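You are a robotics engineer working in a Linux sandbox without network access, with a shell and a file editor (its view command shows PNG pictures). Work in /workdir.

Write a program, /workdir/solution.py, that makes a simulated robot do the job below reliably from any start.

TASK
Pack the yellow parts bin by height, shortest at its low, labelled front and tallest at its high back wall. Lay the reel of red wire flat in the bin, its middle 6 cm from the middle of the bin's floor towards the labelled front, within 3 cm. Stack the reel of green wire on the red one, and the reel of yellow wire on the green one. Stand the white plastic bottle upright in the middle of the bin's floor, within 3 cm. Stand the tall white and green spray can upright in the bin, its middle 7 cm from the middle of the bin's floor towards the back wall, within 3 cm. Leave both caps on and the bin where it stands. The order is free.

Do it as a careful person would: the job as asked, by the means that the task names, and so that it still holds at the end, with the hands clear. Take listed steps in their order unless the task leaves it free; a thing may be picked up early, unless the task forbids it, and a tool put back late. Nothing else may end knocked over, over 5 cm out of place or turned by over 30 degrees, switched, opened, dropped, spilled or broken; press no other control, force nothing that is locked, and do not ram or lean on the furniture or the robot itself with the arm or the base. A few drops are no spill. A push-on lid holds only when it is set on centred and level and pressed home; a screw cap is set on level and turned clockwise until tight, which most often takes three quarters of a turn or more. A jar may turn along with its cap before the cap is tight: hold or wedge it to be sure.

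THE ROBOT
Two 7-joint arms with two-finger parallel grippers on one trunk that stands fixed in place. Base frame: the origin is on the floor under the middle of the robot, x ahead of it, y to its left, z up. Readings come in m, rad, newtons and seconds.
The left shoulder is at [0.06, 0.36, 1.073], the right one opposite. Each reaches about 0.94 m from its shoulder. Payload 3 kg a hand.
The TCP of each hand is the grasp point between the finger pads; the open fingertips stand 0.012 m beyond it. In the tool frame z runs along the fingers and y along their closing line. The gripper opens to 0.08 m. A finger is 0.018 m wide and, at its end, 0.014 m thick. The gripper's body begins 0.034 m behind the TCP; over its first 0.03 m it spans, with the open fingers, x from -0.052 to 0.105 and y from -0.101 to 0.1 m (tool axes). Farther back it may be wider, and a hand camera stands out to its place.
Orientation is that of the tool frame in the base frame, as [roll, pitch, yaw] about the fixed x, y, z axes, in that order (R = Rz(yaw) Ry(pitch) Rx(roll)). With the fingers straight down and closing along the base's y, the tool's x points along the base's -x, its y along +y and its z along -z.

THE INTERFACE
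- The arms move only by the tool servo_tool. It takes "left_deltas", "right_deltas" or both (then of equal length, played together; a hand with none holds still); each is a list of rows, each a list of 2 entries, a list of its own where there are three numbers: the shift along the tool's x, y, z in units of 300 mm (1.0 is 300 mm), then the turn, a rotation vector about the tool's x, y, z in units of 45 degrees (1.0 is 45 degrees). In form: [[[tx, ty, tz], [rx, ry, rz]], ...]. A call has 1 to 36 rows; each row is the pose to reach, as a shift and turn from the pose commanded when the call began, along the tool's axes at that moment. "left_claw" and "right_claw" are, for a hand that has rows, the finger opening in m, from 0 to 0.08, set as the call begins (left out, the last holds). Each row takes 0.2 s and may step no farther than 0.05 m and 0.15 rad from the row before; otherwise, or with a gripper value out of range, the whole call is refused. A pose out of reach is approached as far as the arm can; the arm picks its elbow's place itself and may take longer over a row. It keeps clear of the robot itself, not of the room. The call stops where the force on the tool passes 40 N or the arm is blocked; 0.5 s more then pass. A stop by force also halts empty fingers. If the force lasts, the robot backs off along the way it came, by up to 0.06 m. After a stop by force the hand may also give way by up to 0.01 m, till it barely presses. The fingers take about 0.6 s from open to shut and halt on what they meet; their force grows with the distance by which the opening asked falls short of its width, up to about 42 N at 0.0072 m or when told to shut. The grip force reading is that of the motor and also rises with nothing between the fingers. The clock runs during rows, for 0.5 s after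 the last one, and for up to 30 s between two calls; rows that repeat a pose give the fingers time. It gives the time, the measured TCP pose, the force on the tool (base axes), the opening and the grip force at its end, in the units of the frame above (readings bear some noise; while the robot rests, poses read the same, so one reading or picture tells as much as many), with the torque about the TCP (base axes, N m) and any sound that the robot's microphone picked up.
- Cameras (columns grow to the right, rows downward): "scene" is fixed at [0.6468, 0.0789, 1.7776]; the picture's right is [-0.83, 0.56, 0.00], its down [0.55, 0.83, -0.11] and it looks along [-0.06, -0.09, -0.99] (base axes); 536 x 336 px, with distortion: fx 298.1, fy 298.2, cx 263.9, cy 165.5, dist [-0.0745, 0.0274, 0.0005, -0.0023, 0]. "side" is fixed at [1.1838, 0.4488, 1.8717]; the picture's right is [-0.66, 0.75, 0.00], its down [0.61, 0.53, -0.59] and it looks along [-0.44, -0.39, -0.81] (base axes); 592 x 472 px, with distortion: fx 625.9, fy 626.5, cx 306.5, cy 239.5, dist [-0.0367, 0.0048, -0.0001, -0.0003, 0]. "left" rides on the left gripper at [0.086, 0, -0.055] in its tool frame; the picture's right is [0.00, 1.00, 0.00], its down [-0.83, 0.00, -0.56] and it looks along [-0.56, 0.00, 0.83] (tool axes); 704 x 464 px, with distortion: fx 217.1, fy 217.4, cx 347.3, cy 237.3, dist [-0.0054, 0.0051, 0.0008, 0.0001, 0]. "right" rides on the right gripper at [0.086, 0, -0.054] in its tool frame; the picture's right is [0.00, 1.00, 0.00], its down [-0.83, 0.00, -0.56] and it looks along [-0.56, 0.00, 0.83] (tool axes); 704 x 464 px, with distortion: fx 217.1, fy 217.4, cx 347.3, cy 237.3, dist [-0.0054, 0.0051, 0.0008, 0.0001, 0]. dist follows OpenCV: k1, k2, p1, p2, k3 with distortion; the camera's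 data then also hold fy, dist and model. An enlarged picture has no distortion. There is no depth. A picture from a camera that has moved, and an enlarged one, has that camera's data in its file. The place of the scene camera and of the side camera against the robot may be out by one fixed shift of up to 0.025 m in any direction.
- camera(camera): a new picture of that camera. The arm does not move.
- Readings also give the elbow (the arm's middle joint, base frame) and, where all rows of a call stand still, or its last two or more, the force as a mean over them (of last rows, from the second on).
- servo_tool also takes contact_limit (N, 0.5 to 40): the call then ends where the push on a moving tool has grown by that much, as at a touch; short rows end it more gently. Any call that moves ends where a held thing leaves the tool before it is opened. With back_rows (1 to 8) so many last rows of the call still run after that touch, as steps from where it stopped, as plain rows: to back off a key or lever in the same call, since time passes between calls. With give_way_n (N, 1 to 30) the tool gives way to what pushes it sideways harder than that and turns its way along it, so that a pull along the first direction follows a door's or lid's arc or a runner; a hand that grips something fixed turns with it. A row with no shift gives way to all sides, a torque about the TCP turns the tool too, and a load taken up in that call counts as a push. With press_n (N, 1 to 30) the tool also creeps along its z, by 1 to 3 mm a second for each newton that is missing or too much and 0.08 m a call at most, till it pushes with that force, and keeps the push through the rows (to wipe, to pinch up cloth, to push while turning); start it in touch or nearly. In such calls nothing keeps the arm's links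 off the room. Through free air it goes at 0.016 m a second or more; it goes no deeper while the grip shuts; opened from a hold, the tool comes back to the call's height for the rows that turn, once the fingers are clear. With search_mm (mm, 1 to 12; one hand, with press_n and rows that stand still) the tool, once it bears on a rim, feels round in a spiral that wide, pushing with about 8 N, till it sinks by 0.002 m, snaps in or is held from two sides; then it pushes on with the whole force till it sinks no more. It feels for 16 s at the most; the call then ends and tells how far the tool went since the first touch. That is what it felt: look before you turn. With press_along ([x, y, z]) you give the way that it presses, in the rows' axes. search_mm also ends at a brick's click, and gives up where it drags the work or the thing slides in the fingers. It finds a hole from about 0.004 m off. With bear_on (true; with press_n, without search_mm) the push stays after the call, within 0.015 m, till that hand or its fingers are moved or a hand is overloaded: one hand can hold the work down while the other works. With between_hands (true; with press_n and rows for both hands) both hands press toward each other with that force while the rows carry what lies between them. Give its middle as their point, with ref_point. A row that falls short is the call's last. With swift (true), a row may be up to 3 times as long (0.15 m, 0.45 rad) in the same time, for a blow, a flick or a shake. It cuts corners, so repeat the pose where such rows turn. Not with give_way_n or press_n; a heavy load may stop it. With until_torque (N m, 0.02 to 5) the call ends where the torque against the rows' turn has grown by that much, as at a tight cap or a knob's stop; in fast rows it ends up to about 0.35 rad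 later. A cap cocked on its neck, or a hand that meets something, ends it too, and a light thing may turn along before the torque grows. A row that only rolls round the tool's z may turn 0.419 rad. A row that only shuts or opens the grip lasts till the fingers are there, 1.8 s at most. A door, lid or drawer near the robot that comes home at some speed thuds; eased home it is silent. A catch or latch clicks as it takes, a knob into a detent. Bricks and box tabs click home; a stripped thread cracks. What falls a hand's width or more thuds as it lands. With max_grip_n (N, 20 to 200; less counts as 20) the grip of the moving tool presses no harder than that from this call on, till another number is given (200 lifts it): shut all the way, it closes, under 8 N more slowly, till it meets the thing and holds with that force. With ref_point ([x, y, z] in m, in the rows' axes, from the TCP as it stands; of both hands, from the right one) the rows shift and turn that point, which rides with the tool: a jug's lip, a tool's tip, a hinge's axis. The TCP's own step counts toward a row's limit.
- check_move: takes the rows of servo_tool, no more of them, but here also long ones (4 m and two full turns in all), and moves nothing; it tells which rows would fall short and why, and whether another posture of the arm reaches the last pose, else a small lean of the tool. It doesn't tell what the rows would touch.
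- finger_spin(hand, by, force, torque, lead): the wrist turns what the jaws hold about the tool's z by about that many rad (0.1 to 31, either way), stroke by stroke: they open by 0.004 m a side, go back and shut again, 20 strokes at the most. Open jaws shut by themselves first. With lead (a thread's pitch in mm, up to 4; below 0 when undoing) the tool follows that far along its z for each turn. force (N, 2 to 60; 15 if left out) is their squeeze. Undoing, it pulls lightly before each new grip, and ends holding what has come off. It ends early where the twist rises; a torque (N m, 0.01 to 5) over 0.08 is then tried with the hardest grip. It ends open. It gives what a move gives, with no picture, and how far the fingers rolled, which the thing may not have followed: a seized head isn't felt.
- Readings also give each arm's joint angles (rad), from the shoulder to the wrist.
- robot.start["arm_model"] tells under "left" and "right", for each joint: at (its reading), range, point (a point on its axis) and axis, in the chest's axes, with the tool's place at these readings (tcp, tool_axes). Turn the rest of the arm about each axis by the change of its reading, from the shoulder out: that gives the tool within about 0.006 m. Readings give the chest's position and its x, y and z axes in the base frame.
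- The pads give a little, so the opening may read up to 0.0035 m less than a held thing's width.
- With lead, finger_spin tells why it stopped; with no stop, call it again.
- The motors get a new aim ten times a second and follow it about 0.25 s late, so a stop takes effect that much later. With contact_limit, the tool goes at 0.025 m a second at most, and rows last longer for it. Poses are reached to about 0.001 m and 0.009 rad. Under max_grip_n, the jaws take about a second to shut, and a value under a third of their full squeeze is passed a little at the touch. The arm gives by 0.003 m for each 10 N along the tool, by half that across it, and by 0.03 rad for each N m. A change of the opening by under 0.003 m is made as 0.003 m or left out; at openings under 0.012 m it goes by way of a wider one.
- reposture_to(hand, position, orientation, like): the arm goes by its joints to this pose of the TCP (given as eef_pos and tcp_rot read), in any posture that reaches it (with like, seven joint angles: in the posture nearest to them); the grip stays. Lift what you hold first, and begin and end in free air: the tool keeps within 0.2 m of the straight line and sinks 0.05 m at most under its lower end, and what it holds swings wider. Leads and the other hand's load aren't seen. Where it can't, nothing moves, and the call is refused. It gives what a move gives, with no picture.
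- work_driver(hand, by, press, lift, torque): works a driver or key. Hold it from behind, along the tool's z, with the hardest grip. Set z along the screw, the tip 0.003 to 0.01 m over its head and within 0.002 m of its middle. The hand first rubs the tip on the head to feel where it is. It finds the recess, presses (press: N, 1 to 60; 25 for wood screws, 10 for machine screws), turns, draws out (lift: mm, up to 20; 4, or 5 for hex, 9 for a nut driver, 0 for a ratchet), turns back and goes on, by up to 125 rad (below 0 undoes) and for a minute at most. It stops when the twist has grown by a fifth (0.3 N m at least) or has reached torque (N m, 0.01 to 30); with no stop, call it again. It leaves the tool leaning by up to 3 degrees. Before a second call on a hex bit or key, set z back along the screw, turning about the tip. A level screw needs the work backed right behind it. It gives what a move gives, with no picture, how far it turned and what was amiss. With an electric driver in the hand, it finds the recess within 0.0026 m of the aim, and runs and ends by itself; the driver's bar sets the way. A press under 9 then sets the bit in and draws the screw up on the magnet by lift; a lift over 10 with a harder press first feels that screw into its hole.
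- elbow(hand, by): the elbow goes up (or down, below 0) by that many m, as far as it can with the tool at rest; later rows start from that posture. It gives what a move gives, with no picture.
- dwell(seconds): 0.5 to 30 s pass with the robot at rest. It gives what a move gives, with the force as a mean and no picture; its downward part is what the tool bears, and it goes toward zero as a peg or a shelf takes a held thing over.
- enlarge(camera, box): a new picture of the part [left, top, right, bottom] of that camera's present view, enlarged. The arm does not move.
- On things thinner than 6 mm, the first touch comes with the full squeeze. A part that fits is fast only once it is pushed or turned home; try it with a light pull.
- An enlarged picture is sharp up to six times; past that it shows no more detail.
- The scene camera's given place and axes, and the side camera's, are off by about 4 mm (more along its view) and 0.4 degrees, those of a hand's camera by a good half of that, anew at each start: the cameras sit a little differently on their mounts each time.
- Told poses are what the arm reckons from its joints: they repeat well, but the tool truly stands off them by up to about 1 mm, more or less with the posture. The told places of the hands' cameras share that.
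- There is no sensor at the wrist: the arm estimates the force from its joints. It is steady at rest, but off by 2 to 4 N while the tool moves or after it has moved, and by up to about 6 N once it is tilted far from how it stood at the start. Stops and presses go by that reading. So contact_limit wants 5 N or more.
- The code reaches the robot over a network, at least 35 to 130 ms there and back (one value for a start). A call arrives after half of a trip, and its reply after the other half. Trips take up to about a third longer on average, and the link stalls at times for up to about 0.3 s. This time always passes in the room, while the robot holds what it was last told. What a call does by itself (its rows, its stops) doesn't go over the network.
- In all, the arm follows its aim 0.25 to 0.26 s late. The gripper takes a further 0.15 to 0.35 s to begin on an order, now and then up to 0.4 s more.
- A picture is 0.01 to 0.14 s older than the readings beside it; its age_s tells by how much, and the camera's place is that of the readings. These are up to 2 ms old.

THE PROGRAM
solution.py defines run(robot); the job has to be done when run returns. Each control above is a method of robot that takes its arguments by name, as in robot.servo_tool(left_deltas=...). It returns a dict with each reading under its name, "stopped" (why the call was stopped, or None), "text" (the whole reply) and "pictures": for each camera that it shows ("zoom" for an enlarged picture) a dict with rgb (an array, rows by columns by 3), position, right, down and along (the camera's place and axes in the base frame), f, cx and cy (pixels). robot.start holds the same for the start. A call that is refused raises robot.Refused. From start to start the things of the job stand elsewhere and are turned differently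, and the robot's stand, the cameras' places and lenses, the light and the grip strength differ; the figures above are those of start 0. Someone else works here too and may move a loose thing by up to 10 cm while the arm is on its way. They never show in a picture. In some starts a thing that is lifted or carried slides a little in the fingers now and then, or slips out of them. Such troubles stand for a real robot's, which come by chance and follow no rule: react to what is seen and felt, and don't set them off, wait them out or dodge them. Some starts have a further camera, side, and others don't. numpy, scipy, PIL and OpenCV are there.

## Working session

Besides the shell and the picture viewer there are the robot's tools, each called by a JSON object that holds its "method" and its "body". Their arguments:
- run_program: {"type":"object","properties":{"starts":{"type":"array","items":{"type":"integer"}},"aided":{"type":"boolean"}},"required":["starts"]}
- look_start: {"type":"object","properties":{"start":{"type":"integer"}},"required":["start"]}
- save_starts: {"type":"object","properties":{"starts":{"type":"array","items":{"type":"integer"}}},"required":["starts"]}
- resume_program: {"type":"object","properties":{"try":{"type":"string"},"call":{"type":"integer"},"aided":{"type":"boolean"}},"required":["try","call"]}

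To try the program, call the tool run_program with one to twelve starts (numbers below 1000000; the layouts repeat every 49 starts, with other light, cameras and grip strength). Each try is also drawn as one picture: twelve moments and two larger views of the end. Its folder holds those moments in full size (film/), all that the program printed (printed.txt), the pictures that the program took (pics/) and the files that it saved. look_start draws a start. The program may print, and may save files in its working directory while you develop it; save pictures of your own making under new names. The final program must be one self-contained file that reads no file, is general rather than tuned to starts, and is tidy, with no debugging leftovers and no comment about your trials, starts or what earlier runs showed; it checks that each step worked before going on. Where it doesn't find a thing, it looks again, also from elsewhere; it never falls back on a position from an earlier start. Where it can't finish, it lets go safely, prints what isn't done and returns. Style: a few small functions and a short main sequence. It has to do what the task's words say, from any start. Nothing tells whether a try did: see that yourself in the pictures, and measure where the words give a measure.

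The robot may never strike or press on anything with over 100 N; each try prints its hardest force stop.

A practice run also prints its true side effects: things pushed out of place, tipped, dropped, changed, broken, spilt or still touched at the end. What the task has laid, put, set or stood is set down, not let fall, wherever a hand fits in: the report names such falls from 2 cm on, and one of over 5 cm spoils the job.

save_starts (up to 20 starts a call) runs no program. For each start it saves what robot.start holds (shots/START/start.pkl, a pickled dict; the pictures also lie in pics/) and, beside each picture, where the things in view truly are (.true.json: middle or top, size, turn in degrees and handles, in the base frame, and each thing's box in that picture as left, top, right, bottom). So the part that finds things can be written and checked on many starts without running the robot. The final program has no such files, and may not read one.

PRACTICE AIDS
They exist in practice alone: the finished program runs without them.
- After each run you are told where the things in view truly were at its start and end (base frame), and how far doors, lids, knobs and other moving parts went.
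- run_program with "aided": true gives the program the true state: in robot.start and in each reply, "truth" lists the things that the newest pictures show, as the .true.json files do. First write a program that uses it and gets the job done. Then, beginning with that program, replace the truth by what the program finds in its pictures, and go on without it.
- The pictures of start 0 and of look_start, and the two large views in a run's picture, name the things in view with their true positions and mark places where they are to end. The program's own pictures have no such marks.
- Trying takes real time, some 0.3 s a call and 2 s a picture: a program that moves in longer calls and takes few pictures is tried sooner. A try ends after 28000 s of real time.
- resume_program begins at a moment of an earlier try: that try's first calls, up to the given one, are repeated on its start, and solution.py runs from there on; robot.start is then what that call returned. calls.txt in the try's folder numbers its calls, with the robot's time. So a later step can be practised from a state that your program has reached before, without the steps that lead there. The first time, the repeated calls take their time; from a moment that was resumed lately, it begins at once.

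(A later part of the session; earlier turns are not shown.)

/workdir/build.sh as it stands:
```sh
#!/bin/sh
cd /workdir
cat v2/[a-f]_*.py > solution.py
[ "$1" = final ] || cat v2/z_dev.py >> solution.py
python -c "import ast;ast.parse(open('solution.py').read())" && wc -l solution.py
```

```bash
cd /workdir; cp solution.py final_v2_backup.py; cat v2/z_dev.py; ./build.sh
```

```text
# ================================================================ DEV TRAILER
import pickle as _pickle, time as _time, traceback as _tb
_TRUE = {"red reel": "red wire reel", "green reel": "green wire reel", "yellow reel": "yellow wire reel", "bottle": "alcohol bottle", "can": "activator can", "bin": "parts bin"}
_F = None
_W = {}
def _say(*a):
    print(*a, file=_F, flush=True)
def _r(x, n=3):
    return np.round(np.asarray(x, float), n).tolist()
def _absorb(r):
    for x in r.get('truth') or ():
        for n, t in _TRUE.items():
            if x['name'] == t and 'centre' in x:
                c = x['centre']
                _W[n] = np.array([c[0], c[1], c[2] + {'bottle': 0.0015, 'can': 0.015}.get(n, 0), x['tilt'], x['yaw'] + 90])
def _errs(bench, names=None):
    o = []
    for n in names or _TRUE:
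        p = bench.poses.get(n)
        if p is None: o.append(f'{n[:3]} ?'); continue
        if n not in _W: o.append(f'{n[:3]} {_r(p)}'); continue
        w = _W[n]; d = (p[:3] - w[:3]) * 1000
        s = f'{n[:3]} {d[0]:.0f},{d[1]:.0f}' + (f',{d[2]:.0f}' if n != 'bin' and abs(d[2]) > 2 else '')
        if n in ('bin', 'bottle'): s += f' a{np.degrees(wrap(p[5] - np.radians(w[4]), np.pi)):.0f}'
        if tilt(p) or w[3] > 3: s += f' tilt {np.degrees(tilt(p)):.0f}/{w[3]}'
        o.append(s)
    return ' | '.join(o)
class _Proxy:
    def __init__(s, robot):
        s.robot, s.start, s.Refused, s.log, s.n = robot, robot.start, robot.Refused, [], 0
        s.log.append(('start', {}, s.pack(robot.start))); _absorb(robot.start)
    def pack(s, r):
        r = {k: v for k, v in r.items() if k != 'text'}
        r['pictures'] = {k: {**p, 'rgb': cv2.imencode('.png', p['rgb'])[1]} for k, p in (r.get('pictures') or {}).items()}
        return r
    def __getattr__(s, name):
        def call(**kw):
            r = getattr(s.robot, name)(**kw); s.n += 1; _absorb(r)
            s.log.append((name, kw, s.pack(r)))
            if name != 'camera':
                h = 'left' if 'left_deltas' in kw or kw.get('hand') == 'left' else 'right'
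                _say(f"    {s.n} t{r['t']:.0f} {h[0]} rows{len(kw.get(h + '_deltas', ()))} {_r(r[h + '_eef_pos'])} gap {r[h + '_finger_gap']:.4f}", (r['stopped'] or '')[:100], r.get('sound') or '')
            return r
        return call
def _wrap(cls, name, after):
    f = getattr(cls, name)
    def g(self, *a, **k):
        t = _time.process_time(); r = f(self, *a, **k); after(self, a, r, _time.process_time() - t); return r
    setattr(cls, name, g)
_wrap(Bench, 'update', lambda b, a, r, t: _say(f'SURVEY {t:.0f}s missing {r} doubted {a[1:]}:', _errs(b)))
_wrap(Bench, 'unchanged', lambda b, a, r, t: _say(f'  LOOK {r}', _errs(b, [a[1]])))
_wrap(Job, 'next_move', lambda j, a, r, t: _say(f'PLAN {t:.0f}s ->', r and (r.name, r.arm.hand, r.grip, _r(r.pick), _r(r.put))))
_wrap(Job, 'transfer', lambda j, a, r, t: _say(f'DONE {a[0].name} {r}', _errs(j.bench, [a[0].name]), 'true', _r(_W.get(a[0].name, ()))))
_run = run
def run(robot):
    global _F
    _F = open('trace.txt', 'w'); _W.clear()
    p = _Proxy(robot)
    try:
        _run(p)
    except Exception:
        _say(_tb.format_exc()); print(_tb.format_exc()[-600:])
    finally:
        _pickle.dump(p.log, open('log.pkl', 'wb'))
def _resumed(p, name, call):
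    """Dev only: a Job for a resumed try, from the earlier try's log."""
    log = _pickle.load(open(f'/workdir/runs/{name}/log.pkl', 'rb'))
    now, start = p.start, dict(log[0][2])
    start['pictures'] = {k: {**q, 'rgb': cv2.imdecode(q['rgb'], 1)} for k, q in start['pictures'].items()}
    for _, _, r in log[:call + 1]: _absorb(r)
    p.start = start; p.log[0] = log[0]
    job = Job(p)
    for _, _, r in log[:call + 1]: job.arms[0].readings.update({k: v for k, v in r.items() if k != 'pictures'})
    p.log.append(('resume', {}, {**job.arms[0].readings, 'pictures': {}, 'truth': [x for _, _, r in log[:call + 1] for x in r.get('truth') or ()]}))
    job.bench.poses = {n: upright(*w[:3], np.radians(w[4])) for n, w in _W.items()}
    job.bench.poses['bin'][2] = BENCH + 0.0625
    return job
1040 solution.py
```

{"method": "run_program", "body": {"starts": [39], "aided": true}}

```text
start 39: the program ran to its end; ended at 366 s after 148 calls; force stops 0; side effects: wire reel yellow tipped; picture: runs/025_start39/film.png
truly, at the start (base frame, m): red wire reel middle [0.59, -0.3, 0.772], turned -90.0 degrees; parts bin top [0.66, 0.0, 0.764], turned -90.0 degrees; green wire reel middle [0.59, -0.18, 0.772], turned -90.0 degrees; yellow wire reel middle [0.625, 0.13, 0.772], turned 177.0 degrees; alcohol bottle middle [0.739, -0.244, 0.818], turned 82.0 degrees; activator can middle [0.679, -0.357, 0.837], turned -109.0 degrees; can cap middle [0.679, -0.357, 0.92], turned -109.0 degrees; parts bin middle [0.66, 0.0, 0.822], turned -90.0 degrees; lid middle [0.739, -0.244, 0.87], turned 82.0 degrees; radio aerial middle [0.823, 0.123, 0.859], turned to 0.6 degrees (shut -45.0, open 3.0); motor lead middle [0.847, 0.185, 0.863], turned to -0.0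 degrees (shut 0.0, open 60.0); battery socket middle [0.871, 0.157, 0.869], turned to 0.0 degrees (shut -25.0, open 0.0); rear wheel middle [0.832, 0.168, 0.796], turned to 0.0 degrees (shut 0.0, open 360.0); video loom middle [0.887, 0.199, 0.898], turned to -0.0 degrees (shut -25.0, open 25.0); cab door middle [0.841, 0.292, 0.862], turned to 0.0 degrees (shut 0.0, open 65.0); tweezers middle [0.87, 0.053, 0.764], turned -90.0 degrees
truly, at the end (base frame, m): red wire reel middle [0.61, -0.016, 0.776], turned -100.0 degrees; parts bin top [0.66, 0.0, 0.764], turned -90.0 degrees; green wire reel middle [0.614, -0.017, 0.8], turned -100.0 degrees; yellow wire reel middle [0.612, -0.011, 0.824], turned 69.0 degrees; alcohol bottle middle [0.67, -0.001, 0.822], turned 91.0 degrees; activator can middle [0.733, -0.001, 0.841], turned -82.0 degrees
truly, parts that move: radio aerial turns from -45 (shut) to 3 (open) degrees: 0.6 at the start, 0.6 to 0.6 on the way, 0.6 at the end; motor lead turns from 0 (shut) to 60 (open) degrees: -0 at the start, -0 to -0 on the way, -0 at the end; battery socket turns from -25 (shut) to 0 (open) degrees: 0 at the start, 0 to 0 on the way, 0 at the end; rear wheel turns from 0 (shut) to 360 (open) degrees: 0 at the start, 0 to 0 on the way, 0 at the end; video loom turns from -25 (shut) to 25 (open) degrees: -0 at the start, -0 to -0 on the way, -0 at the end; cab door turns from 0 (shut) to 65 (open) degrees: 0 at the start, 0 to 0 on the way, 0 at the end; front wheel turns from 0 (shut) to 360 (open) degrees: 0 at the start, 0 to 0 on the way, 0 at the end; truck camera turns from 0 (shut) to 48 (open) degrees: -0 at the start, -0 to -0 on the way, -0 at the end
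The bin is packed.
```

```bash
cd /workdir; ./build.sh final; cut -c1-200 runs/025_start39/trace.txt
```

```text
961 solution.py
    1 t1 r rows1 [0.495, -0.258, 1.02] gap 0.0802  
    2 t3 r rows6 [0.63, -0.401, 1.151] gap 0.0802  
    3 t4 l rows1 [0.519, 0.079, 1.02] gap 0.0802  
    4 t6 l rows9 [0.63, 0.401, 1.15] gap 0.0802  
    7 t8 r rows6 [0.63, -0.139, 1.149] gap 0.0802  
    8 t11 l rows6 [0.632, 0.142, 1.15] gap 0.0802  
SURVEY 19s missing [] doubted ((),): red -2,-2 | gre -0,-1 | yel -1,-0 | bot 2,-0 a-1 | can 1,0 | bin -0,-1 a0
PLAN 2s -> ('red reel', 'right', 0.013, [0.588, -0.302, 0.785, 1.571, 0.367], [0.609, -0.015, 0.807, 7.681, 0.37])
    11 t35 l rows9 [0.42, 0.448, 1.12] gap 0.0802  
    12 t38 r rows12 [0.588, -0.302, 1.021] gap 0.0692  
  LOOK True red -0,-3
    14 t46 r rows19 [0.59, -0.302, 0.834] gap 0.0692  
  LOOK True red 0,0
    16 t49 r rows5 [0.59, -0.3, 0.785] gap 0.0692  
    17 t50 r rows4 [0.59, -0.3, 0.785] gap 0.0521  
    18 t55 r rows20 [0.608, -0.015, 0.912] gap 0.0521  
    19 t60 r rows21 [0.609, -0.016, 0.828] gap 0.0521  
    20 t62 r rows7 [0.61, -0.016, 0.802] gap 0.0521  
    21 t64 r rows4 [0.61, -0.016, 0.802] gap 0.0619  
    22 t65 r rows5 [0.609, -0.016, 1.018] gap 0.0619  
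  LOOK True red -2,-1
DONE red reel True red -2,-1 true [0.61, -0.016, 0.776, 0.0, -10.0]
PLAN 2s -> ('green reel', 'right', 0.007, [0.59, -0.181, 0.779, 1.571, 0.367], [0.613, -0.017, 0.807, 7.681, 0.37])
    24 t69 r rows4 [0.588, -0.181, 1.021] gap 0.0692  
  LOOK True gre -1,-2
    26 t77 r rows20 [0.59, -0.183, 0.829] gap 0.0692  
  LOOK True gre 0,0
    28 t80 r rows6 [0.59, -0.18, 0.78] gap 0.0692  
    29 t82 r rows4 [0.59, -0.18, 0.779] gap 0.0524  
    30 t86 r rows15 [0.612, -0.016, 0.911] gap 0.0524  
    31 t90 r rows21 [0.612, -0.017, 0.828] gap 0.0524  
    32 t93 r rows7 [0.613, -0.016, 0.808] gap 0.0524 stopped in row 7 (right hand): the force on the tool changed by as much as was asked; the commanded  
    33 t94 r rows4 [0.613, -0.016, 0.808] gap 0.0623  
    34 t96 r rows5 [0.614, -0.018, 1.02] gap 0.0623  
  LOOK True gre -2,-1
DONE green reel True gre -2,-1 true [0.613, -0.017, 0.8, 0.0, -10.0]
PLAN 10s -> ('yellow reel', 'left', 0.007, [0.624, 0.13, 0.779, 5.061, -0.349], [0.62, 0.19, 0.779, 12.219, -0.35])
    36 t109 r rows11 [0.418, -0.45, 1.119] gap 0.0623  
    37 t112 l rows10 [0.623, 0.131, 1.021] gap 0.0692  
  LOOK True yel -0,-1
    39 t122 l rows20 [0.624, 0.129, 0.828] gap 0.0692  
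  LOOK True yel 1,-2
    41 t124 l rows5 [0.626, 0.128, 0.779] gap 0.0692  
    42 t126 l rows4 [0.626, 0.128, 0.779] gap 0.0536  
    43 t129 l rows11 [0.62, 0.19, 0.853] gap 0.0000 stopped in row 11 (left hand): the held thing left the tool; the commanded pose is now the measured  
    44 t131 l rows4 [0.62, 0.19, 0.853] gap 0.0616  
DONE yellow reel False yel 3,-53 true [0.623, 0.181, 0.772, 0.0, -41.0]
    45 t133 r rows5 [0.63, -0.399, 1.15] gap 0.0802  
    46 t134 l rows4 [0.62, 0.19, 1.02] gap 0.0616  
    47 t136 l rows6 [0.63, 0.4, 1.15] gap 0.0794  
    50 t138 r rows6 [0.63, -0.14, 1.15] gap 0.0802  
    51 t141 l rows5 [0.421, 0.449, 1.12] gap 0.0794  
    52 t144 l rows0 [0.42, 0.45, 1.12] gap 0.0794  
    53 t146 l rows9 [0.631, 0.141, 1.151] gap 0.0794  
    56 t149 l rows9 [0.419, 0.449, 1.119] gap 0.0794  
    57 t150 r rows4 [0.63, -0.001, 1.15] gap 0.0802  
SURVEY 8s missing [] doubted (('yellow reel',),): red -2,-1 | gre -2,-1 | yel -0,-1 | bot 2,-0 a-1 | can 1,0 | bin -0,-1 a0
PLAN 2s -> ('yellow reel', 'left', 0.007, [0.623, 0.18, 0.779, 1.222, 0.367], [0.611, -0.018, 0.831, 7.681, 0.37])
    59 t163 r rows12 [0.42, -0.449, 1.118] gap 0.0802  
    60 t166 l rows10 [0.622, 0.179, 1.019] gap 0.0695  
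  LOOK True yel 0,-3
    62 t174 l rows19 [0.624, 0.178, 0.83] gap 0.0695  
  LOOK False yel 48,12
DONE yellow reel False yel 48,12 true [0.575, 0.166, 0.772, 0.0, -41.0]
    64 t177 r rows5 [0.629, -0.401, 1.15] gap 0.0802  
    65 t178 l rows5 [0.623, 0.179, 1.02] gap 0.0695  
    66 t181 l rows10 [0.63, 0.4, 1.151] gap 0.0794  
    69 t184 r rows6 [0.63, -0.139, 1.149] gap 0.0802  
    70 t186 l rows6 [0.631, 0.14, 1.149] gap 0.0794  
    73 t189 l rows9 [0.422, 0.449, 1.118] gap 0.0794  
    74 t190 r rows4 [0.629, -0.0, 1.15] gap 0.0802  
SURVEY 8s missing [] doubted (('yellow reel',),): red -2,-1 | gre -2,-1 | yel 1,-1 | bot 2,-0 a-1 | can 1,0 | bin -0,-1 a0
PLAN 2s -> ('yellow reel', 'right', 0.007, [0.576, 0.165, 0.779, 5.411, 0.0], [0.611, -0.018, 0.831, 7.681, 0.0])
    76 t202 r rows7 [0.575, 0.164, 1.021] gap 0.0692  
  LOOK True yel -2,0
    78 t211 r rows20 [0.571, 0.167, 0.829] gap 0.0692  
  LOOK True yel 0,-1
    80 t213 r rows6 [0.576, 0.165, 0.779] gap 0.0692  
    81 t215 r rows4 [0.576, 0.165, 0.779] gap 0.0524  
    82 t219 r rows22 [0.6, 0.046, 0.931] gap 0.0000 stopped in row 17 (right hand): the held thing left the tool; the commanded pose is now the measured 
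    83 t221 r rows4 [0.599, 0.046, 0.931] gap 0.0623  
DONE yellow reel False yel -24,11 tilt 0/180.0 true [0.599, 0.154, 0.772, 180.0, 149.0]
    84 t222 r rows2 [0.6, 0.045, 1.02] gap 0.0623  
    85 t225 r rows11 [0.631, -0.4, 1.149] gap 0.0802  
    86 t228 l rows5 [0.628, 0.402, 1.15] gap 0.0794  
    89 t230 r rows6 [0.629, -0.14, 1.151] gap 0.0802  
    90 t232 l rows6 [0.631, 0.14, 1.149] gap 0.0794  
    93 t236 l rows9 [0.42, 0.449, 1.12] gap 0.0794  
    94 t237 r rows4 [0.63, -0.001, 1.149] gap 0.0802  
SURVEY 9s missing [] doubted (('yellow reel',),): red -2,-1 | gre -2,-1 | yel 0,-1 tilt 0/180.0 | bot 2,-0 a-1 | can 1,0 | bin -0,-1 a0
PLAN 2s -> ('yellow reel', 'left', 0.007, [0.599, 0.153, 0.779, 4.538, 0.0], [0.611, -0.013, 0.831, 10.998, 0.0])
    96 t251 r rows12 [0.422, -0.451, 1.118] gap 0.0802  
    97 t255 l rows13 [0.599, 0.154, 1.021] gap 0.0695  
  LOOK True yel 0,-1 tilt 0/180.0
    99 t264 l rows20 [0.6, 0.152, 0.829] gap 0.0695  
  LOOK True yel 1,-1 tilt 0/180.0
    101 t267 l rows5 [0.6, 0.152, 0.779] gap 0.0695  
    102 t269 l rows4 [0.6, 0.152, 0.779] gap 0.0524  
    103 t273 l rows17 [0.612, -0.012, 0.859] gap 0.0524  
    104 t275 l rows9 [0.612, -0.013, 0.831] gap 0.0524 stopped in row 9 (left hand): the force on the tool changed by as much as was asked; the commanded p 
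    105 t277 l rows4 [0.612, -0.013, 0.831] gap 0.0627  
    106 t278 l rows5 [0.612, -0.013, 1.02] gap 0.0627  
  LOOK True yel -0,-4 tilt 0/180.0
DONE yellow reel True yel -0,-4 tilt 0/180.0 true [0.612, -0.011, 0.824, 180.0, 159.0]
PLAN 1s -> ('bottle', 'right', 0.0495, [0.741, -0.244, 0.868, 3.316, 0.0], [0.669, -0.001, 0.872, 9.776, 0.0])
    108 t282 l rows12 [0.419, 0.449, 1.12] gap 0.0627  
    109 t287 r rows22 [0.707, -0.266, 1.031] gap 0.0460  
    110 t289 r rows3 [0.741, -0.244, 1.02] gap 0.0460  
  LOOK True bot -2,0 a-1
    112 t293 r rows11 [0.738, -0.244, 0.918] gap 0.0460  
  LOOK True bot -1,-0 a2
    114 t296 r rows6 [0.738, -0.244, 0.868] gap 0.0460  
    115 t298 r rows4 [0.738, -0.244, 0.868] gap 0.0300  
    116 t303 r rows20 [0.67, -0.001, 0.987] gap 0.0300  
    117 t307 r rows21 [0.669, -0.001, 0.903] gap 0.0300  
    118 t310 r rows10 [0.669, -0.0, 0.872] gap 0.0300 stopped in row 10 (right hand): the force on the tool changed by as much as was asked; the commanded 
    119 t312 r rows4 [0.669, -0.001, 0.872] gap 0.0388  
    120 t313 r rows4 [0.668, -0.001, 1.02] gap 0.0388  
  LOOK True bot -3,-0 a1
DONE bottle True bot -3,-0 a1 true [0.67, -0.001, 0.823, 0.0, 181.0]
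PLAN 1s -> ('can', 'right', 0.0755, [0.68, -0.357, 0.927, 2.443, 0.0], [0.732, -0.001, 0.931, 9.252, 0.0])
    122 t316 r rows8 [0.682, -0.357, 1.019] gap 0.0680  
  LOOK True can -1,1
    124 t319 r rows5 [0.678, -0.356, 0.977] gap 0.0680  
  LOOK True can -1,2
    126 t322 r rows6 [0.678, -0.356, 0.927] gap 0.0680  
    127 t323 r rows4 [0.678, -0.356, 0.927] gap 0.0502  
    128 t328 r rows22 [0.725, -0.041, 1.09] gap 0.0498  
    129 t330 r rows3 [0.732, -0.0, 1.092] gap 0.0498  
    130 t334 r rows20 [0.732, -0.001, 1.013] gap 0.0498  
    131 t339 r rows22 [0.732, -0.001, 0.94] gap 0.0498 stopped in row 21 (right hand): the force on the tool changed by as much as was asked; the commanded 
    132 t340 r rows4 [0.732, -0.001, 0.94] gap 0.0498 stopped in row 3 (right hand): the force on the tool changed by as much as was asked; the commanded  
    133 t342 r rows4 [0.732, -0.001, 0.94] gap 0.0608  
    134 t343 r rows2 [0.732, -0.002, 1.02] gap 0.0608  
  LOOK True can -3,1
DONE can True can -3,1 true [0.733, -0.001, 0.856, 0.0, 8.0]
PLAN 0s -> None
    136 t348 r rows22 [0.629, -0.399, 1.151] gap 0.0798  
    137 t350 l rows5 [0.63, 0.4, 1.15] gap 0.0794  
    140 t352 r rows6 [0.63, -0.14, 1.15] gap 0.0798  
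    141 t354 l rows6 [0.63, 0.14, 1.151] gap 0.0794  
    144 t357 l rows9 [0.422, 0.45, 1.12] gap 0.0794  
    145 t358 r rows4 [0.63, -0.001, 1.15] gap 0.0798  
SURVEY 1s missing [] doubted ((),): red -2,-1 | gre -3,-1 | yel -0,-4 tilt 0/180.0 | bot -3,-0 a1 | can -3,1 | bin -0,-1 a0
    147 t363 r rows12 [0.423, -0.45, 1.117] gap 0.0798  
    148 t366 r rows0 [0.42, -0.45, 1.12] gap 0.0798  
```

View /workdir/runs/025_start39/film.png

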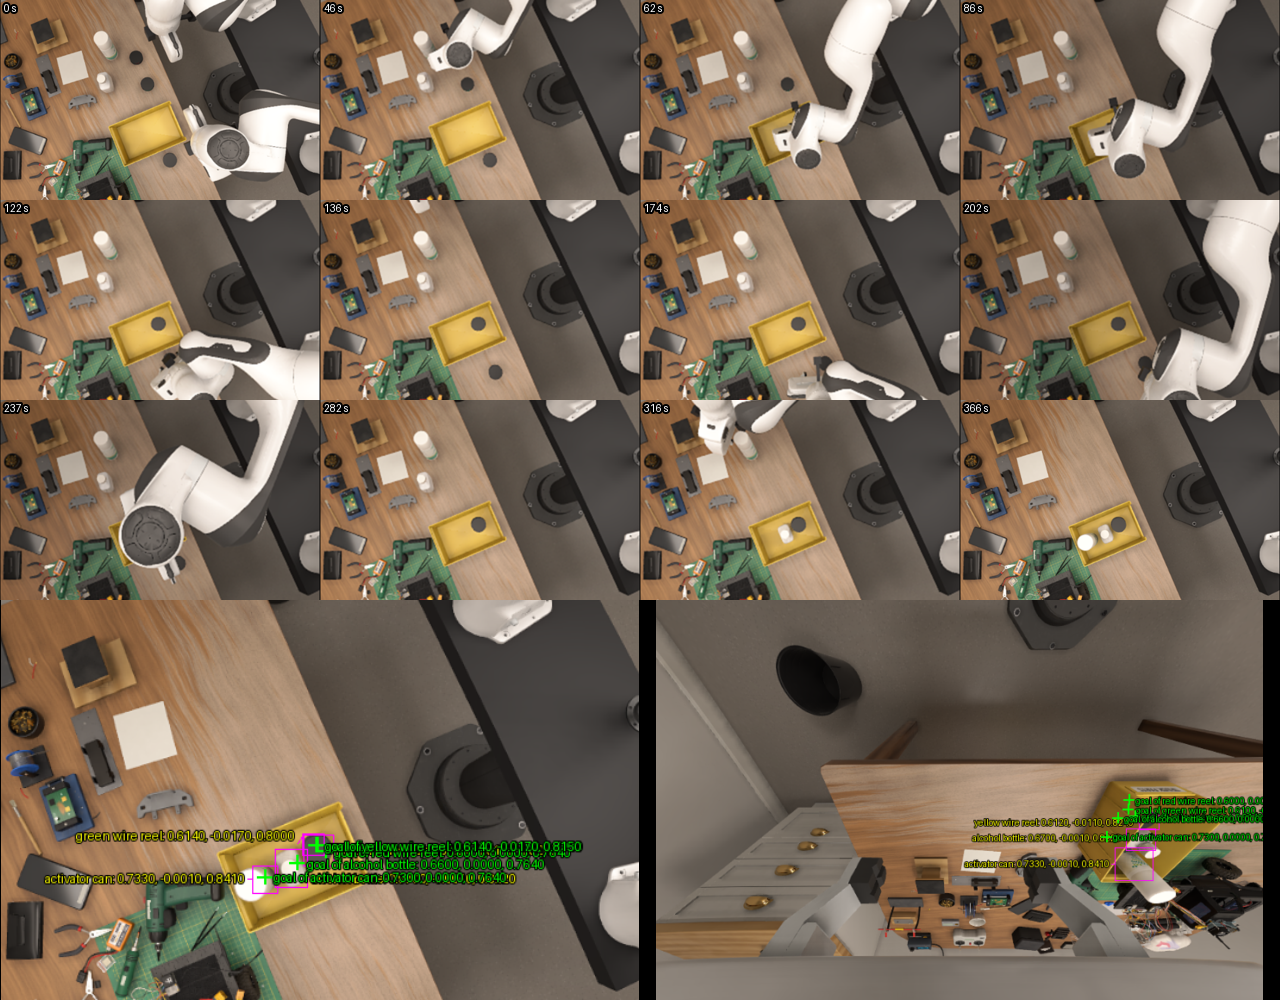

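```bash
cd /workdir; cat > solution.py <<'E'
def run(robot):
    s = robot.start
    print({k: s[k] for k in ('t', 'stopped', 'right_eef_pos', 'right_tcp_rot', 'right_finger_gap', 'right_grip_force', 'right_force') if k in s}, s.get('sound'))
    print(s['text'][:600])
E
```

```text
(no output)
```

{"method": "resume_program", "body": {"try": "024_start39", "call": 36, "aided": true}}

```text
start 39: the program ran to its end; ended at 103 s after 0 calls; force stops 0; side effects: wire reel red is still touched; picture: runs/026_start39/film.png
truly, at the start (base frame, m): red wire reel middle [0.59, -0.3, 0.772], turned -90.0 degrees; parts bin top [0.66, 0.0, 0.764], turned -90.0 degrees; green wire reel middle [0.59, -0.18, 0.772], turned -90.0 degrees; yellow wire reel middle [0.625, 0.13, 0.772], turned 177.0 degrees; alcohol bottle middle [0.739, -0.244, 0.818], turned 82.0 degrees; activator can middle [0.679, -0.357, 0.837], turned -109.0 degrees; can cap middle [0.679, -0.357, 0.92], turned -109.0 degrees; parts bin middle [0.66, 0.0, 0.822], turned -90.0 degrees; lid middle [0.739, -0.244, 0.87], turned 82.0 degrees; radio aerial middle [0.823, 0.123, 0.859], turned to 0.6 degrees (shut -45.0, open 3.0); motor lead middle [0.847, 0.185, 0.863], turned to -0.0 degrees (shut 0.0, open 60.0); battery socket middle [0.871, 0.157, 0.869], turned to 0.0 degrees (shut -25.0, open 0.0); rear wheel middle [0.832, 0.168, 0.796], turned to 0.0 degrees (shut 0.0, open 360.0); video loom middle [0.887, 0.199, 0.898], turned to -0.0 degrees (shut -25.0, open 25.0); cab door middle [0.841, 0.292, 0.862], turned to 0.0 degrees (shut 0.0, open 65.0); tweezers middle [0.87, 0.053, 0.764], turned -90.0 degrees
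truly, at the end (base frame, m): red wire reel middle [0.61, -0.015, 0.898], turned -139.0 degrees; parts bin top [0.66, 0.0, 0.764], turned -90.0 degrees; green wire reel middle [0.59, -0.18, 0.772], turned -90.0 degrees; yellow wire reel middle [0.625, 0.13, 0.772], turned 177.0 degrees; alcohol bottle middle [0.739, -0.244, 0.818], turned 82.0 degrees; activator can middle [0.679, -0.357, 0.837], turned -109.0 degrees; parts bin middle [0.66, 0.0, 0.822], turned -90.0 degrees; radio aerial middle [0.823, 0.123, 0.859], turned to 0.6 degrees (shut -45.0, open 3.0); lid middle [0.739, -0.244, 0.87], turned 82.0 degrees; rear wheel middle [0.832, 0.168, 0.796], turned to 0.0 degrees (shut 0.0, open 360.0); tweezers middle [0.87, 0.053, 0.764], turned -90.0 degrees; tweezers arm middle [0.879, 0.046, 0.764], turned to -0.0 degrees (shut 0.0, open 8.0); driver trigger middle [0.896, -0.015, 0.784], slid to -0.0 (shut 0.0, open 0.006); motor lead middle [0.847, 0.185, 0.863], turned to -0.0 degrees (shut 0.0, open 60.0); battery socket middle [0.871, 0.157, 0.869], turned to 0.0 degrees (shut -25.0, open 0.0); cordless screwdriver middle [0.892, -0.009, 0.784], turned 70.0 degrees
truly, parts that move: radio aerial turns from -45 (shut) to 3 (open) degrees: 0.6 at the start, 0.6 to 0.6 on the way, 0.6 at the end; motor lead turns from 0 (shut) to 60 (open) degrees: -0 at the start, -0 to -0 on the way, -0 at the end; battery socket turns from -25 (shut) to 0 (open) degrees: 0 at the start, 0 to 0 on the way, 0 at the end; rear wheel turns from 0 (shut) to 360 (open) degrees: 0 at the start, 0 to 0 on the way, 0 at the end; video loom turns from -25 (shut) to 25 (open) degrees: -0 at the start, -0 to -0 on the way, -0 at the end; cab door turns from 0 (shut) to 65 (open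) degrees: 0 at the start, 0 to 0 on the way, 0 at the end; front wheel turns from 0 (shut) to 360 (open) degrees: 0 at the start, 0 to 0 on the way, 0 at the end; jumper wires turns from -50 (shut) to 50 (open) degrees: -0 at the start, -0 to -0 on the way, -0 at the end
{'t': 102.8, 'stopped': None, 'right_eef_pos': [0.6094, -0.0148, 0.9108], 'right_tcp_rot': [-3.138, -0.364, -1.747], 'right_finger_gap': 0.0528, 'right_grip_force': 30.9, 'right_force': [0.3, -0.8, 0.5]} None
t: 102.8
left_eef_pos: [0.4194, 0.45, 1.1199]
left_tcp_rot: [3.14, 0.004, 3.136]
left_force: [-0.8, -0.5, 1.0]
left_torque: [0.0, -0.05, -0.18]
left_finger_gap: 0.0802
left_grip_force: 0.0
left_joint angles: [-0.274, -0.588, 0.024, 2.512, 0.012, 1.215, -0.262]
left_elbow: [-0.042, 0.3288, 1.3821]
right_eef_pos: [0.6094, -0.0148, 0.9108]
right_tcp_rot: [-3.138, -0.364, -1.747]
right_force: [0.3, -0.8, 0.5]
right_torque: [0.06, -0.13, 0.07]
right_finger_gap: 0.0528
right_grip_force: 30.9
right_joint angles: [0.428, 0.649, 0.255, 1.532, -0.417, 1.283, -0.559]
right_elbow: [0.283, -0.2349, 1.276]
```

{"method": "resume_program", "body": {"try": "024_start39", "call": 37, "aided": true}}

```text
start 39: the program ran to its end; ended at 107 s after 0 calls; force stops 0; side effects: wire reel red is still touched; picture: runs/027_start39/film.png
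truly, at the start (base frame, m): red wire reel middle [0.59, -0.3, 0.772], turned -90.0 degrees; parts bin top [0.66, 0.0, 0.764], turned -90.0 degrees; green wire reel middle [0.59, -0.18, 0.772], turned -90.0 degrees; yellow wire reel middle [0.625, 0.13, 0.772], turned 177.0 degrees; alcohol bottle middle [0.739, -0.244, 0.818], turned 82.0 degrees; activator can middle [0.679, -0.357, 0.837], turned -109.0 degrees; can cap middle [0.679, -0.357, 0.92], turned -109.0 degrees; parts bin middle [0.66, 0.0, 0.822], turned -90.0 degrees; lid middle [0.739, -0.244, 0.87], turned 82.0 degrees; radio aerial middle [0.823, 0.123, 0.859], turned to 0.6 degrees (shut -45.0, open 3.0); motor lead middle [0.847, 0.185, 0.863], turned to -0.0 degrees (shut 0.0, open 60.0); battery socket middle [0.871, 0.157, 0.869], turned to 0.0 degrees (shut -25.0, open 0.0); rear wheel middle [0.832, 0.168, 0.796], turned to 0.0 degrees (shut 0.0, open 360.0); video loom middle [0.887, 0.199, 0.898], turned to -0.0 degrees (shut -25.0, open 25.0); cab door middle [0.841, 0.292, 0.862], turned to 0.0 degrees (shut 0.0, open 65.0); tweezers middle [0.87, 0.053, 0.764], turned -90.0 degrees
truly, at the end (base frame, m): red wire reel middle [0.609, -0.015, 0.818], turned -139.0 degrees; green wire reel middle [0.59, -0.18, 0.772], turned -90.0 degrees; yellow wire reel middle [0.625, 0.13, 0.772], turned 177.0 degrees; alcohol bottle middle [0.739, -0.244, 0.818], turned 82.0 degrees; activator can middle [0.679, -0.357, 0.837], turned -109.0 degrees; parts bin middle [0.66, 0.0, 0.822], turned -90.0 degrees; radio aerial middle [0.823, 0.123, 0.859], turned to 0.6 degrees (shut -45.0, open 3.0); lid middle [0.739, -0.244, 0.87], turned 82.0 degrees; tweezers middle [0.87, 0.053, 0.764],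 turned -90.0 degrees; tweezers arm middle [0.879, 0.046, 0.764], turned to -0.0 degrees (shut 0.0, open 8.0); rear wheel middle [0.832, 0.168, 0.796], turned to 0.0 degrees (shut 0.0, open 360.0); driver trigger middle [0.896, -0.015, 0.784], slid to -0.0 (shut 0.0, open 0.006); cordless screwdriver middle [0.892, -0.009, 0.784], turned 70.0 degrees; motor lead middle [0.847, 0.185, 0.863], turned to -0.0 degrees (shut 0.0, open 60.0); battery socket middle [0.871, 0.157, 0.869], turned to 0.0 degrees (shut -25.0, open 0.0); printed bumper middle [0.861, -0.216, 0.778], turned -10.0 degrees
truly, parts that move: radio aerial turns from -45 (shut) to 3 (open) degrees: 0.6 at the start, 0.6 to 0.6 on the way, 0.6 at the end; motor lead turns from 0 (shut) to 60 (open) degrees: -0 at the start, -0 to -0 on the way, -0 at the end; battery socket turns from -25 (shut) to 0 (open) degrees: 0 at the start, 0 to 0 on the way, 0 at the end; rear wheel turns from 0 (shut) to 360 (open) degrees: 0 at the start, 0 to 0 on the way, 0 at the end; video loom turns from -25 (shut) to 25 (open) degrees: -0 at the start, -0 to -0 on the way, -0 at the end; cab door turns from 0 (shut) to 65 (open) degrees: 0 at the start, 0 to 0 on the way, 0 at the end; tweezers arm turns from 0 (shut) to 8 (open) degrees: -0 at the start, -0 to -0 on the way, -0 at the end; driver trigger slides from 0 (shut) to 6 (open) mm: -0 at the start, -0 to -0 on the way, -0 at the end
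{'t': 107.4, 'stopped': None, 'right_eef_pos': [0.6088, -0.0153, 0.8307], 'right_tcp_rot': [-3.138, -0.364, -1.747], 'right_finger_gap': 0.0528, 'right_grip_force': 30.9, 'right_force': [0.9, 0.5, 0.1]} None
t: 107.4
left_eef_pos: [0.4195, 0.4501, 1.1199]
left_tcp_rot: [3.14, 0.004, 3.136]
left_force: [-1.2, -0.5, 0.9]
left_torque: [0.03, -0.12, -0.23]
left_finger_gap: 0.0802
left_grip_force: 0.0
left_joint angles: [-0.274, -0.588, 0.024, 2.512, 0.012, 1.215, -0.262]
left_elbow: [-0.042, 0.3288, 1.3821]
right_eef_pos: [0.6088, -0.0153, 0.8307]
right_tcp_rot: [-3.138, -0.364, -1.747]
right_force: [0.9, 0.5, 0.1]
right_torque: [-0.05, 0.1, -0.03]
right_finger_gap: 0.0528
right_grip_force: 30.9
right_joint angles: [0.44, 0.771, 0.23, 1.545, -0.452, 1.157, -0.517]
right_elbow: [0.303, -0.2249, 1.244]
```

{"method": "resume_program", "body": {"try": "024_start39", "call": 38, "aided": true}}

```text
start 39: the program ran to its end; ended at 109 s after 0 calls; force stops 0; side effects: red wire reel was let fall 4 cm into its place; picture: runs/028_start39/film.png
truly, at the start (base frame, m): red wire reel middle [0.59, -0.3, 0.772], turned -90.0 degrees; parts bin top [0.66, 0.0, 0.764], turned -90.0 degrees; green wire reel middle [0.59, -0.18, 0.772], turned -90.0 degrees; yellow wire reel middle [0.625, 0.13, 0.772], turned 177.0 degrees; alcohol bottle middle [0.739, -0.244, 0.818], turned 82.0 degrees; activator can middle [0.679, -0.357, 0.837], turned -109.0 degrees; can cap middle [0.679, -0.357, 0.92], turned -109.0 degrees; parts bin middle [0.66, 0.0, 0.822], turned -90.0 degrees; lid middle [0.739, -0.244, 0.87], turned 82.0 degrees; radio aerial middle [0.823, 0.123, 0.859], turned to 0.6 degrees (shut -45.0, open 3.0); motor lead middle [0.847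, 0.185, 0.863], turned to -0.0 degrees (shut 0.0, open 60.0); battery socket middle [0.871, 0.157, 0.869], turned to 0.0 degrees (shut -25.0, open 0.0); rear wheel middle [0.832, 0.168, 0.796], turned to 0.0 degrees (shut 0.0, open 360.0); video loom middle [0.887, 0.199, 0.898], turned to -0.0 degrees (shut -25.0, open 25.0); cab door middle [0.841, 0.292, 0.862], turned to 0.0 degrees (shut 0.0, open 65.0); tweezers middle [0.87, 0.053, 0.764], turned -90.0 degrees
truly, at the end (base frame, m): red wire reel middle [0.607, -0.016, 0.776], turned -140.0 degrees; parts bin top [0.66, 0.0, 0.764], turned -90.0 degrees; green wire reel middle [0.59, -0.18, 0.772], turned -90.0 degrees; yellow wire reel middle [0.625, 0.13, 0.772], turned 177.0 degrees; alcohol bottle middle [0.739, -0.244, 0.818], turned 82.0 degrees; activator can middle [0.679, -0.357, 0.837], turned -109.0 degrees; parts bin middle [0.66, 0.0, 0.822], turned -90.0 degrees; radio aerial middle [0.823, 0.123, 0.859], turned to 0.6 degrees (shut -45.0, open 3.0); lid middle [0.739, -0.244, 0.87], turned 82.0 degrees; tweezers middle [0.87, 0.053, 0.764], turned -90.0 degrees; tweezers arm middle [0.879, 0.046, 0.764], turned to -0.0 degrees (shut 0.0, open 8.0); driver trigger middle [0.896, -0.015, 0.784], slid to -0.0 (shut 0.0, open 0.006); rear wheel middle [0.832, 0.168, 0.796], turned to 0.0 degrees (shut 0.0, open 360.0); cordless screwdriver middle [0.892, -0.009, 0.784], turned 70.0 degrees; motor lead middle [0.847, 0.185, 0.863], turned to -0.0 degrees (shut 0.0, open 60.0); battery socket middle [0.871, 0.157, 0.869], turned to 0.0 degrees (shut -25.0, open 0.0)
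truly, parts that move: radio aerial turns from -45 (shut) to 3 (open) degrees: 0.6 at the start, 0.6 to 0.6 on the way, 0.6 at the end; motor lead turns from 0 (shut) to 60 (open) degrees: -0 at the start, -0 to -0 on the way, -0 at the end; battery socket turns from -25 (shut) to 0 (open) degrees: 0 at the start, 0 to 0 on the way, 0 at the end; rear wheel turns from 0 (shut) to 360 (open) degrees: 0 at the start, 0 to 0 on the way, 0 at the end; video loom turns from -25 (shut) to 25 (open) degrees: -0 at the start, -0 to -0 on the way, -0 at the end; cab door turns from 0 (shut) to 65 (open) degrees: 0 at the start, 0 to 0 on the way, 0 at the end; tweezers arm turns from 0 (shut) to 8 (open) degrees: -0 at the start, -0 to -0 on the way, -0 at the end; driver trigger slides from 0 (shut) to 6 (open) mm: -0 at the start, -0 to -0 on the way, -0 at the end
{'t': 109.0, 'stopped': None, 'right_eef_pos': [0.609, -0.0157, 0.8309], 'right_tcp_rot': [-3.14, -0.37, -1.752], 'right_finger_gap': 0.0619, 'right_grip_force': 0.0, 'right_force': [1.3, 0.4, 0.8]} None
t: 109.0
left_eef_pos: [0.4195, 0.45, 1.1199]
left_tcp_rot: [3.14, 0.004, 3.136]
left_force: [-1.5, -0.8, 1.0]
left_mean force: [-1.45, -0.8, 0.94]
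left_torque: [0.01, -0.14, -0.13]
left_finger_gap: 0.0802
left_grip_force: 0.1
left_joint angles: [-0.274, -0.588, 0.024, 2.512, 0.014, 1.216, -0.262]
left_elbow: [-0.0421, 0.3289, 1.382]
right_eef_pos: [0.609, -0.0157, 0.8309]
right_tcp_rot: [-3.14, -0.37, -1.752]
right_force: [1.3, 0.4, 0.8]
right_mean force: [1.12, 0.46, 0.64]
right_torque: [-0.1, 0.14, 0.05]
right_finger_gap: 0.0619
right_grip_force: 0.0
right_joint angles: [0.442, 0.773, 0.229
```

```bash
cd /workdir; ./build.sh final; cmp solution.py final_v2_backup.py && echo same
```

```text
961 solution.py
same
```

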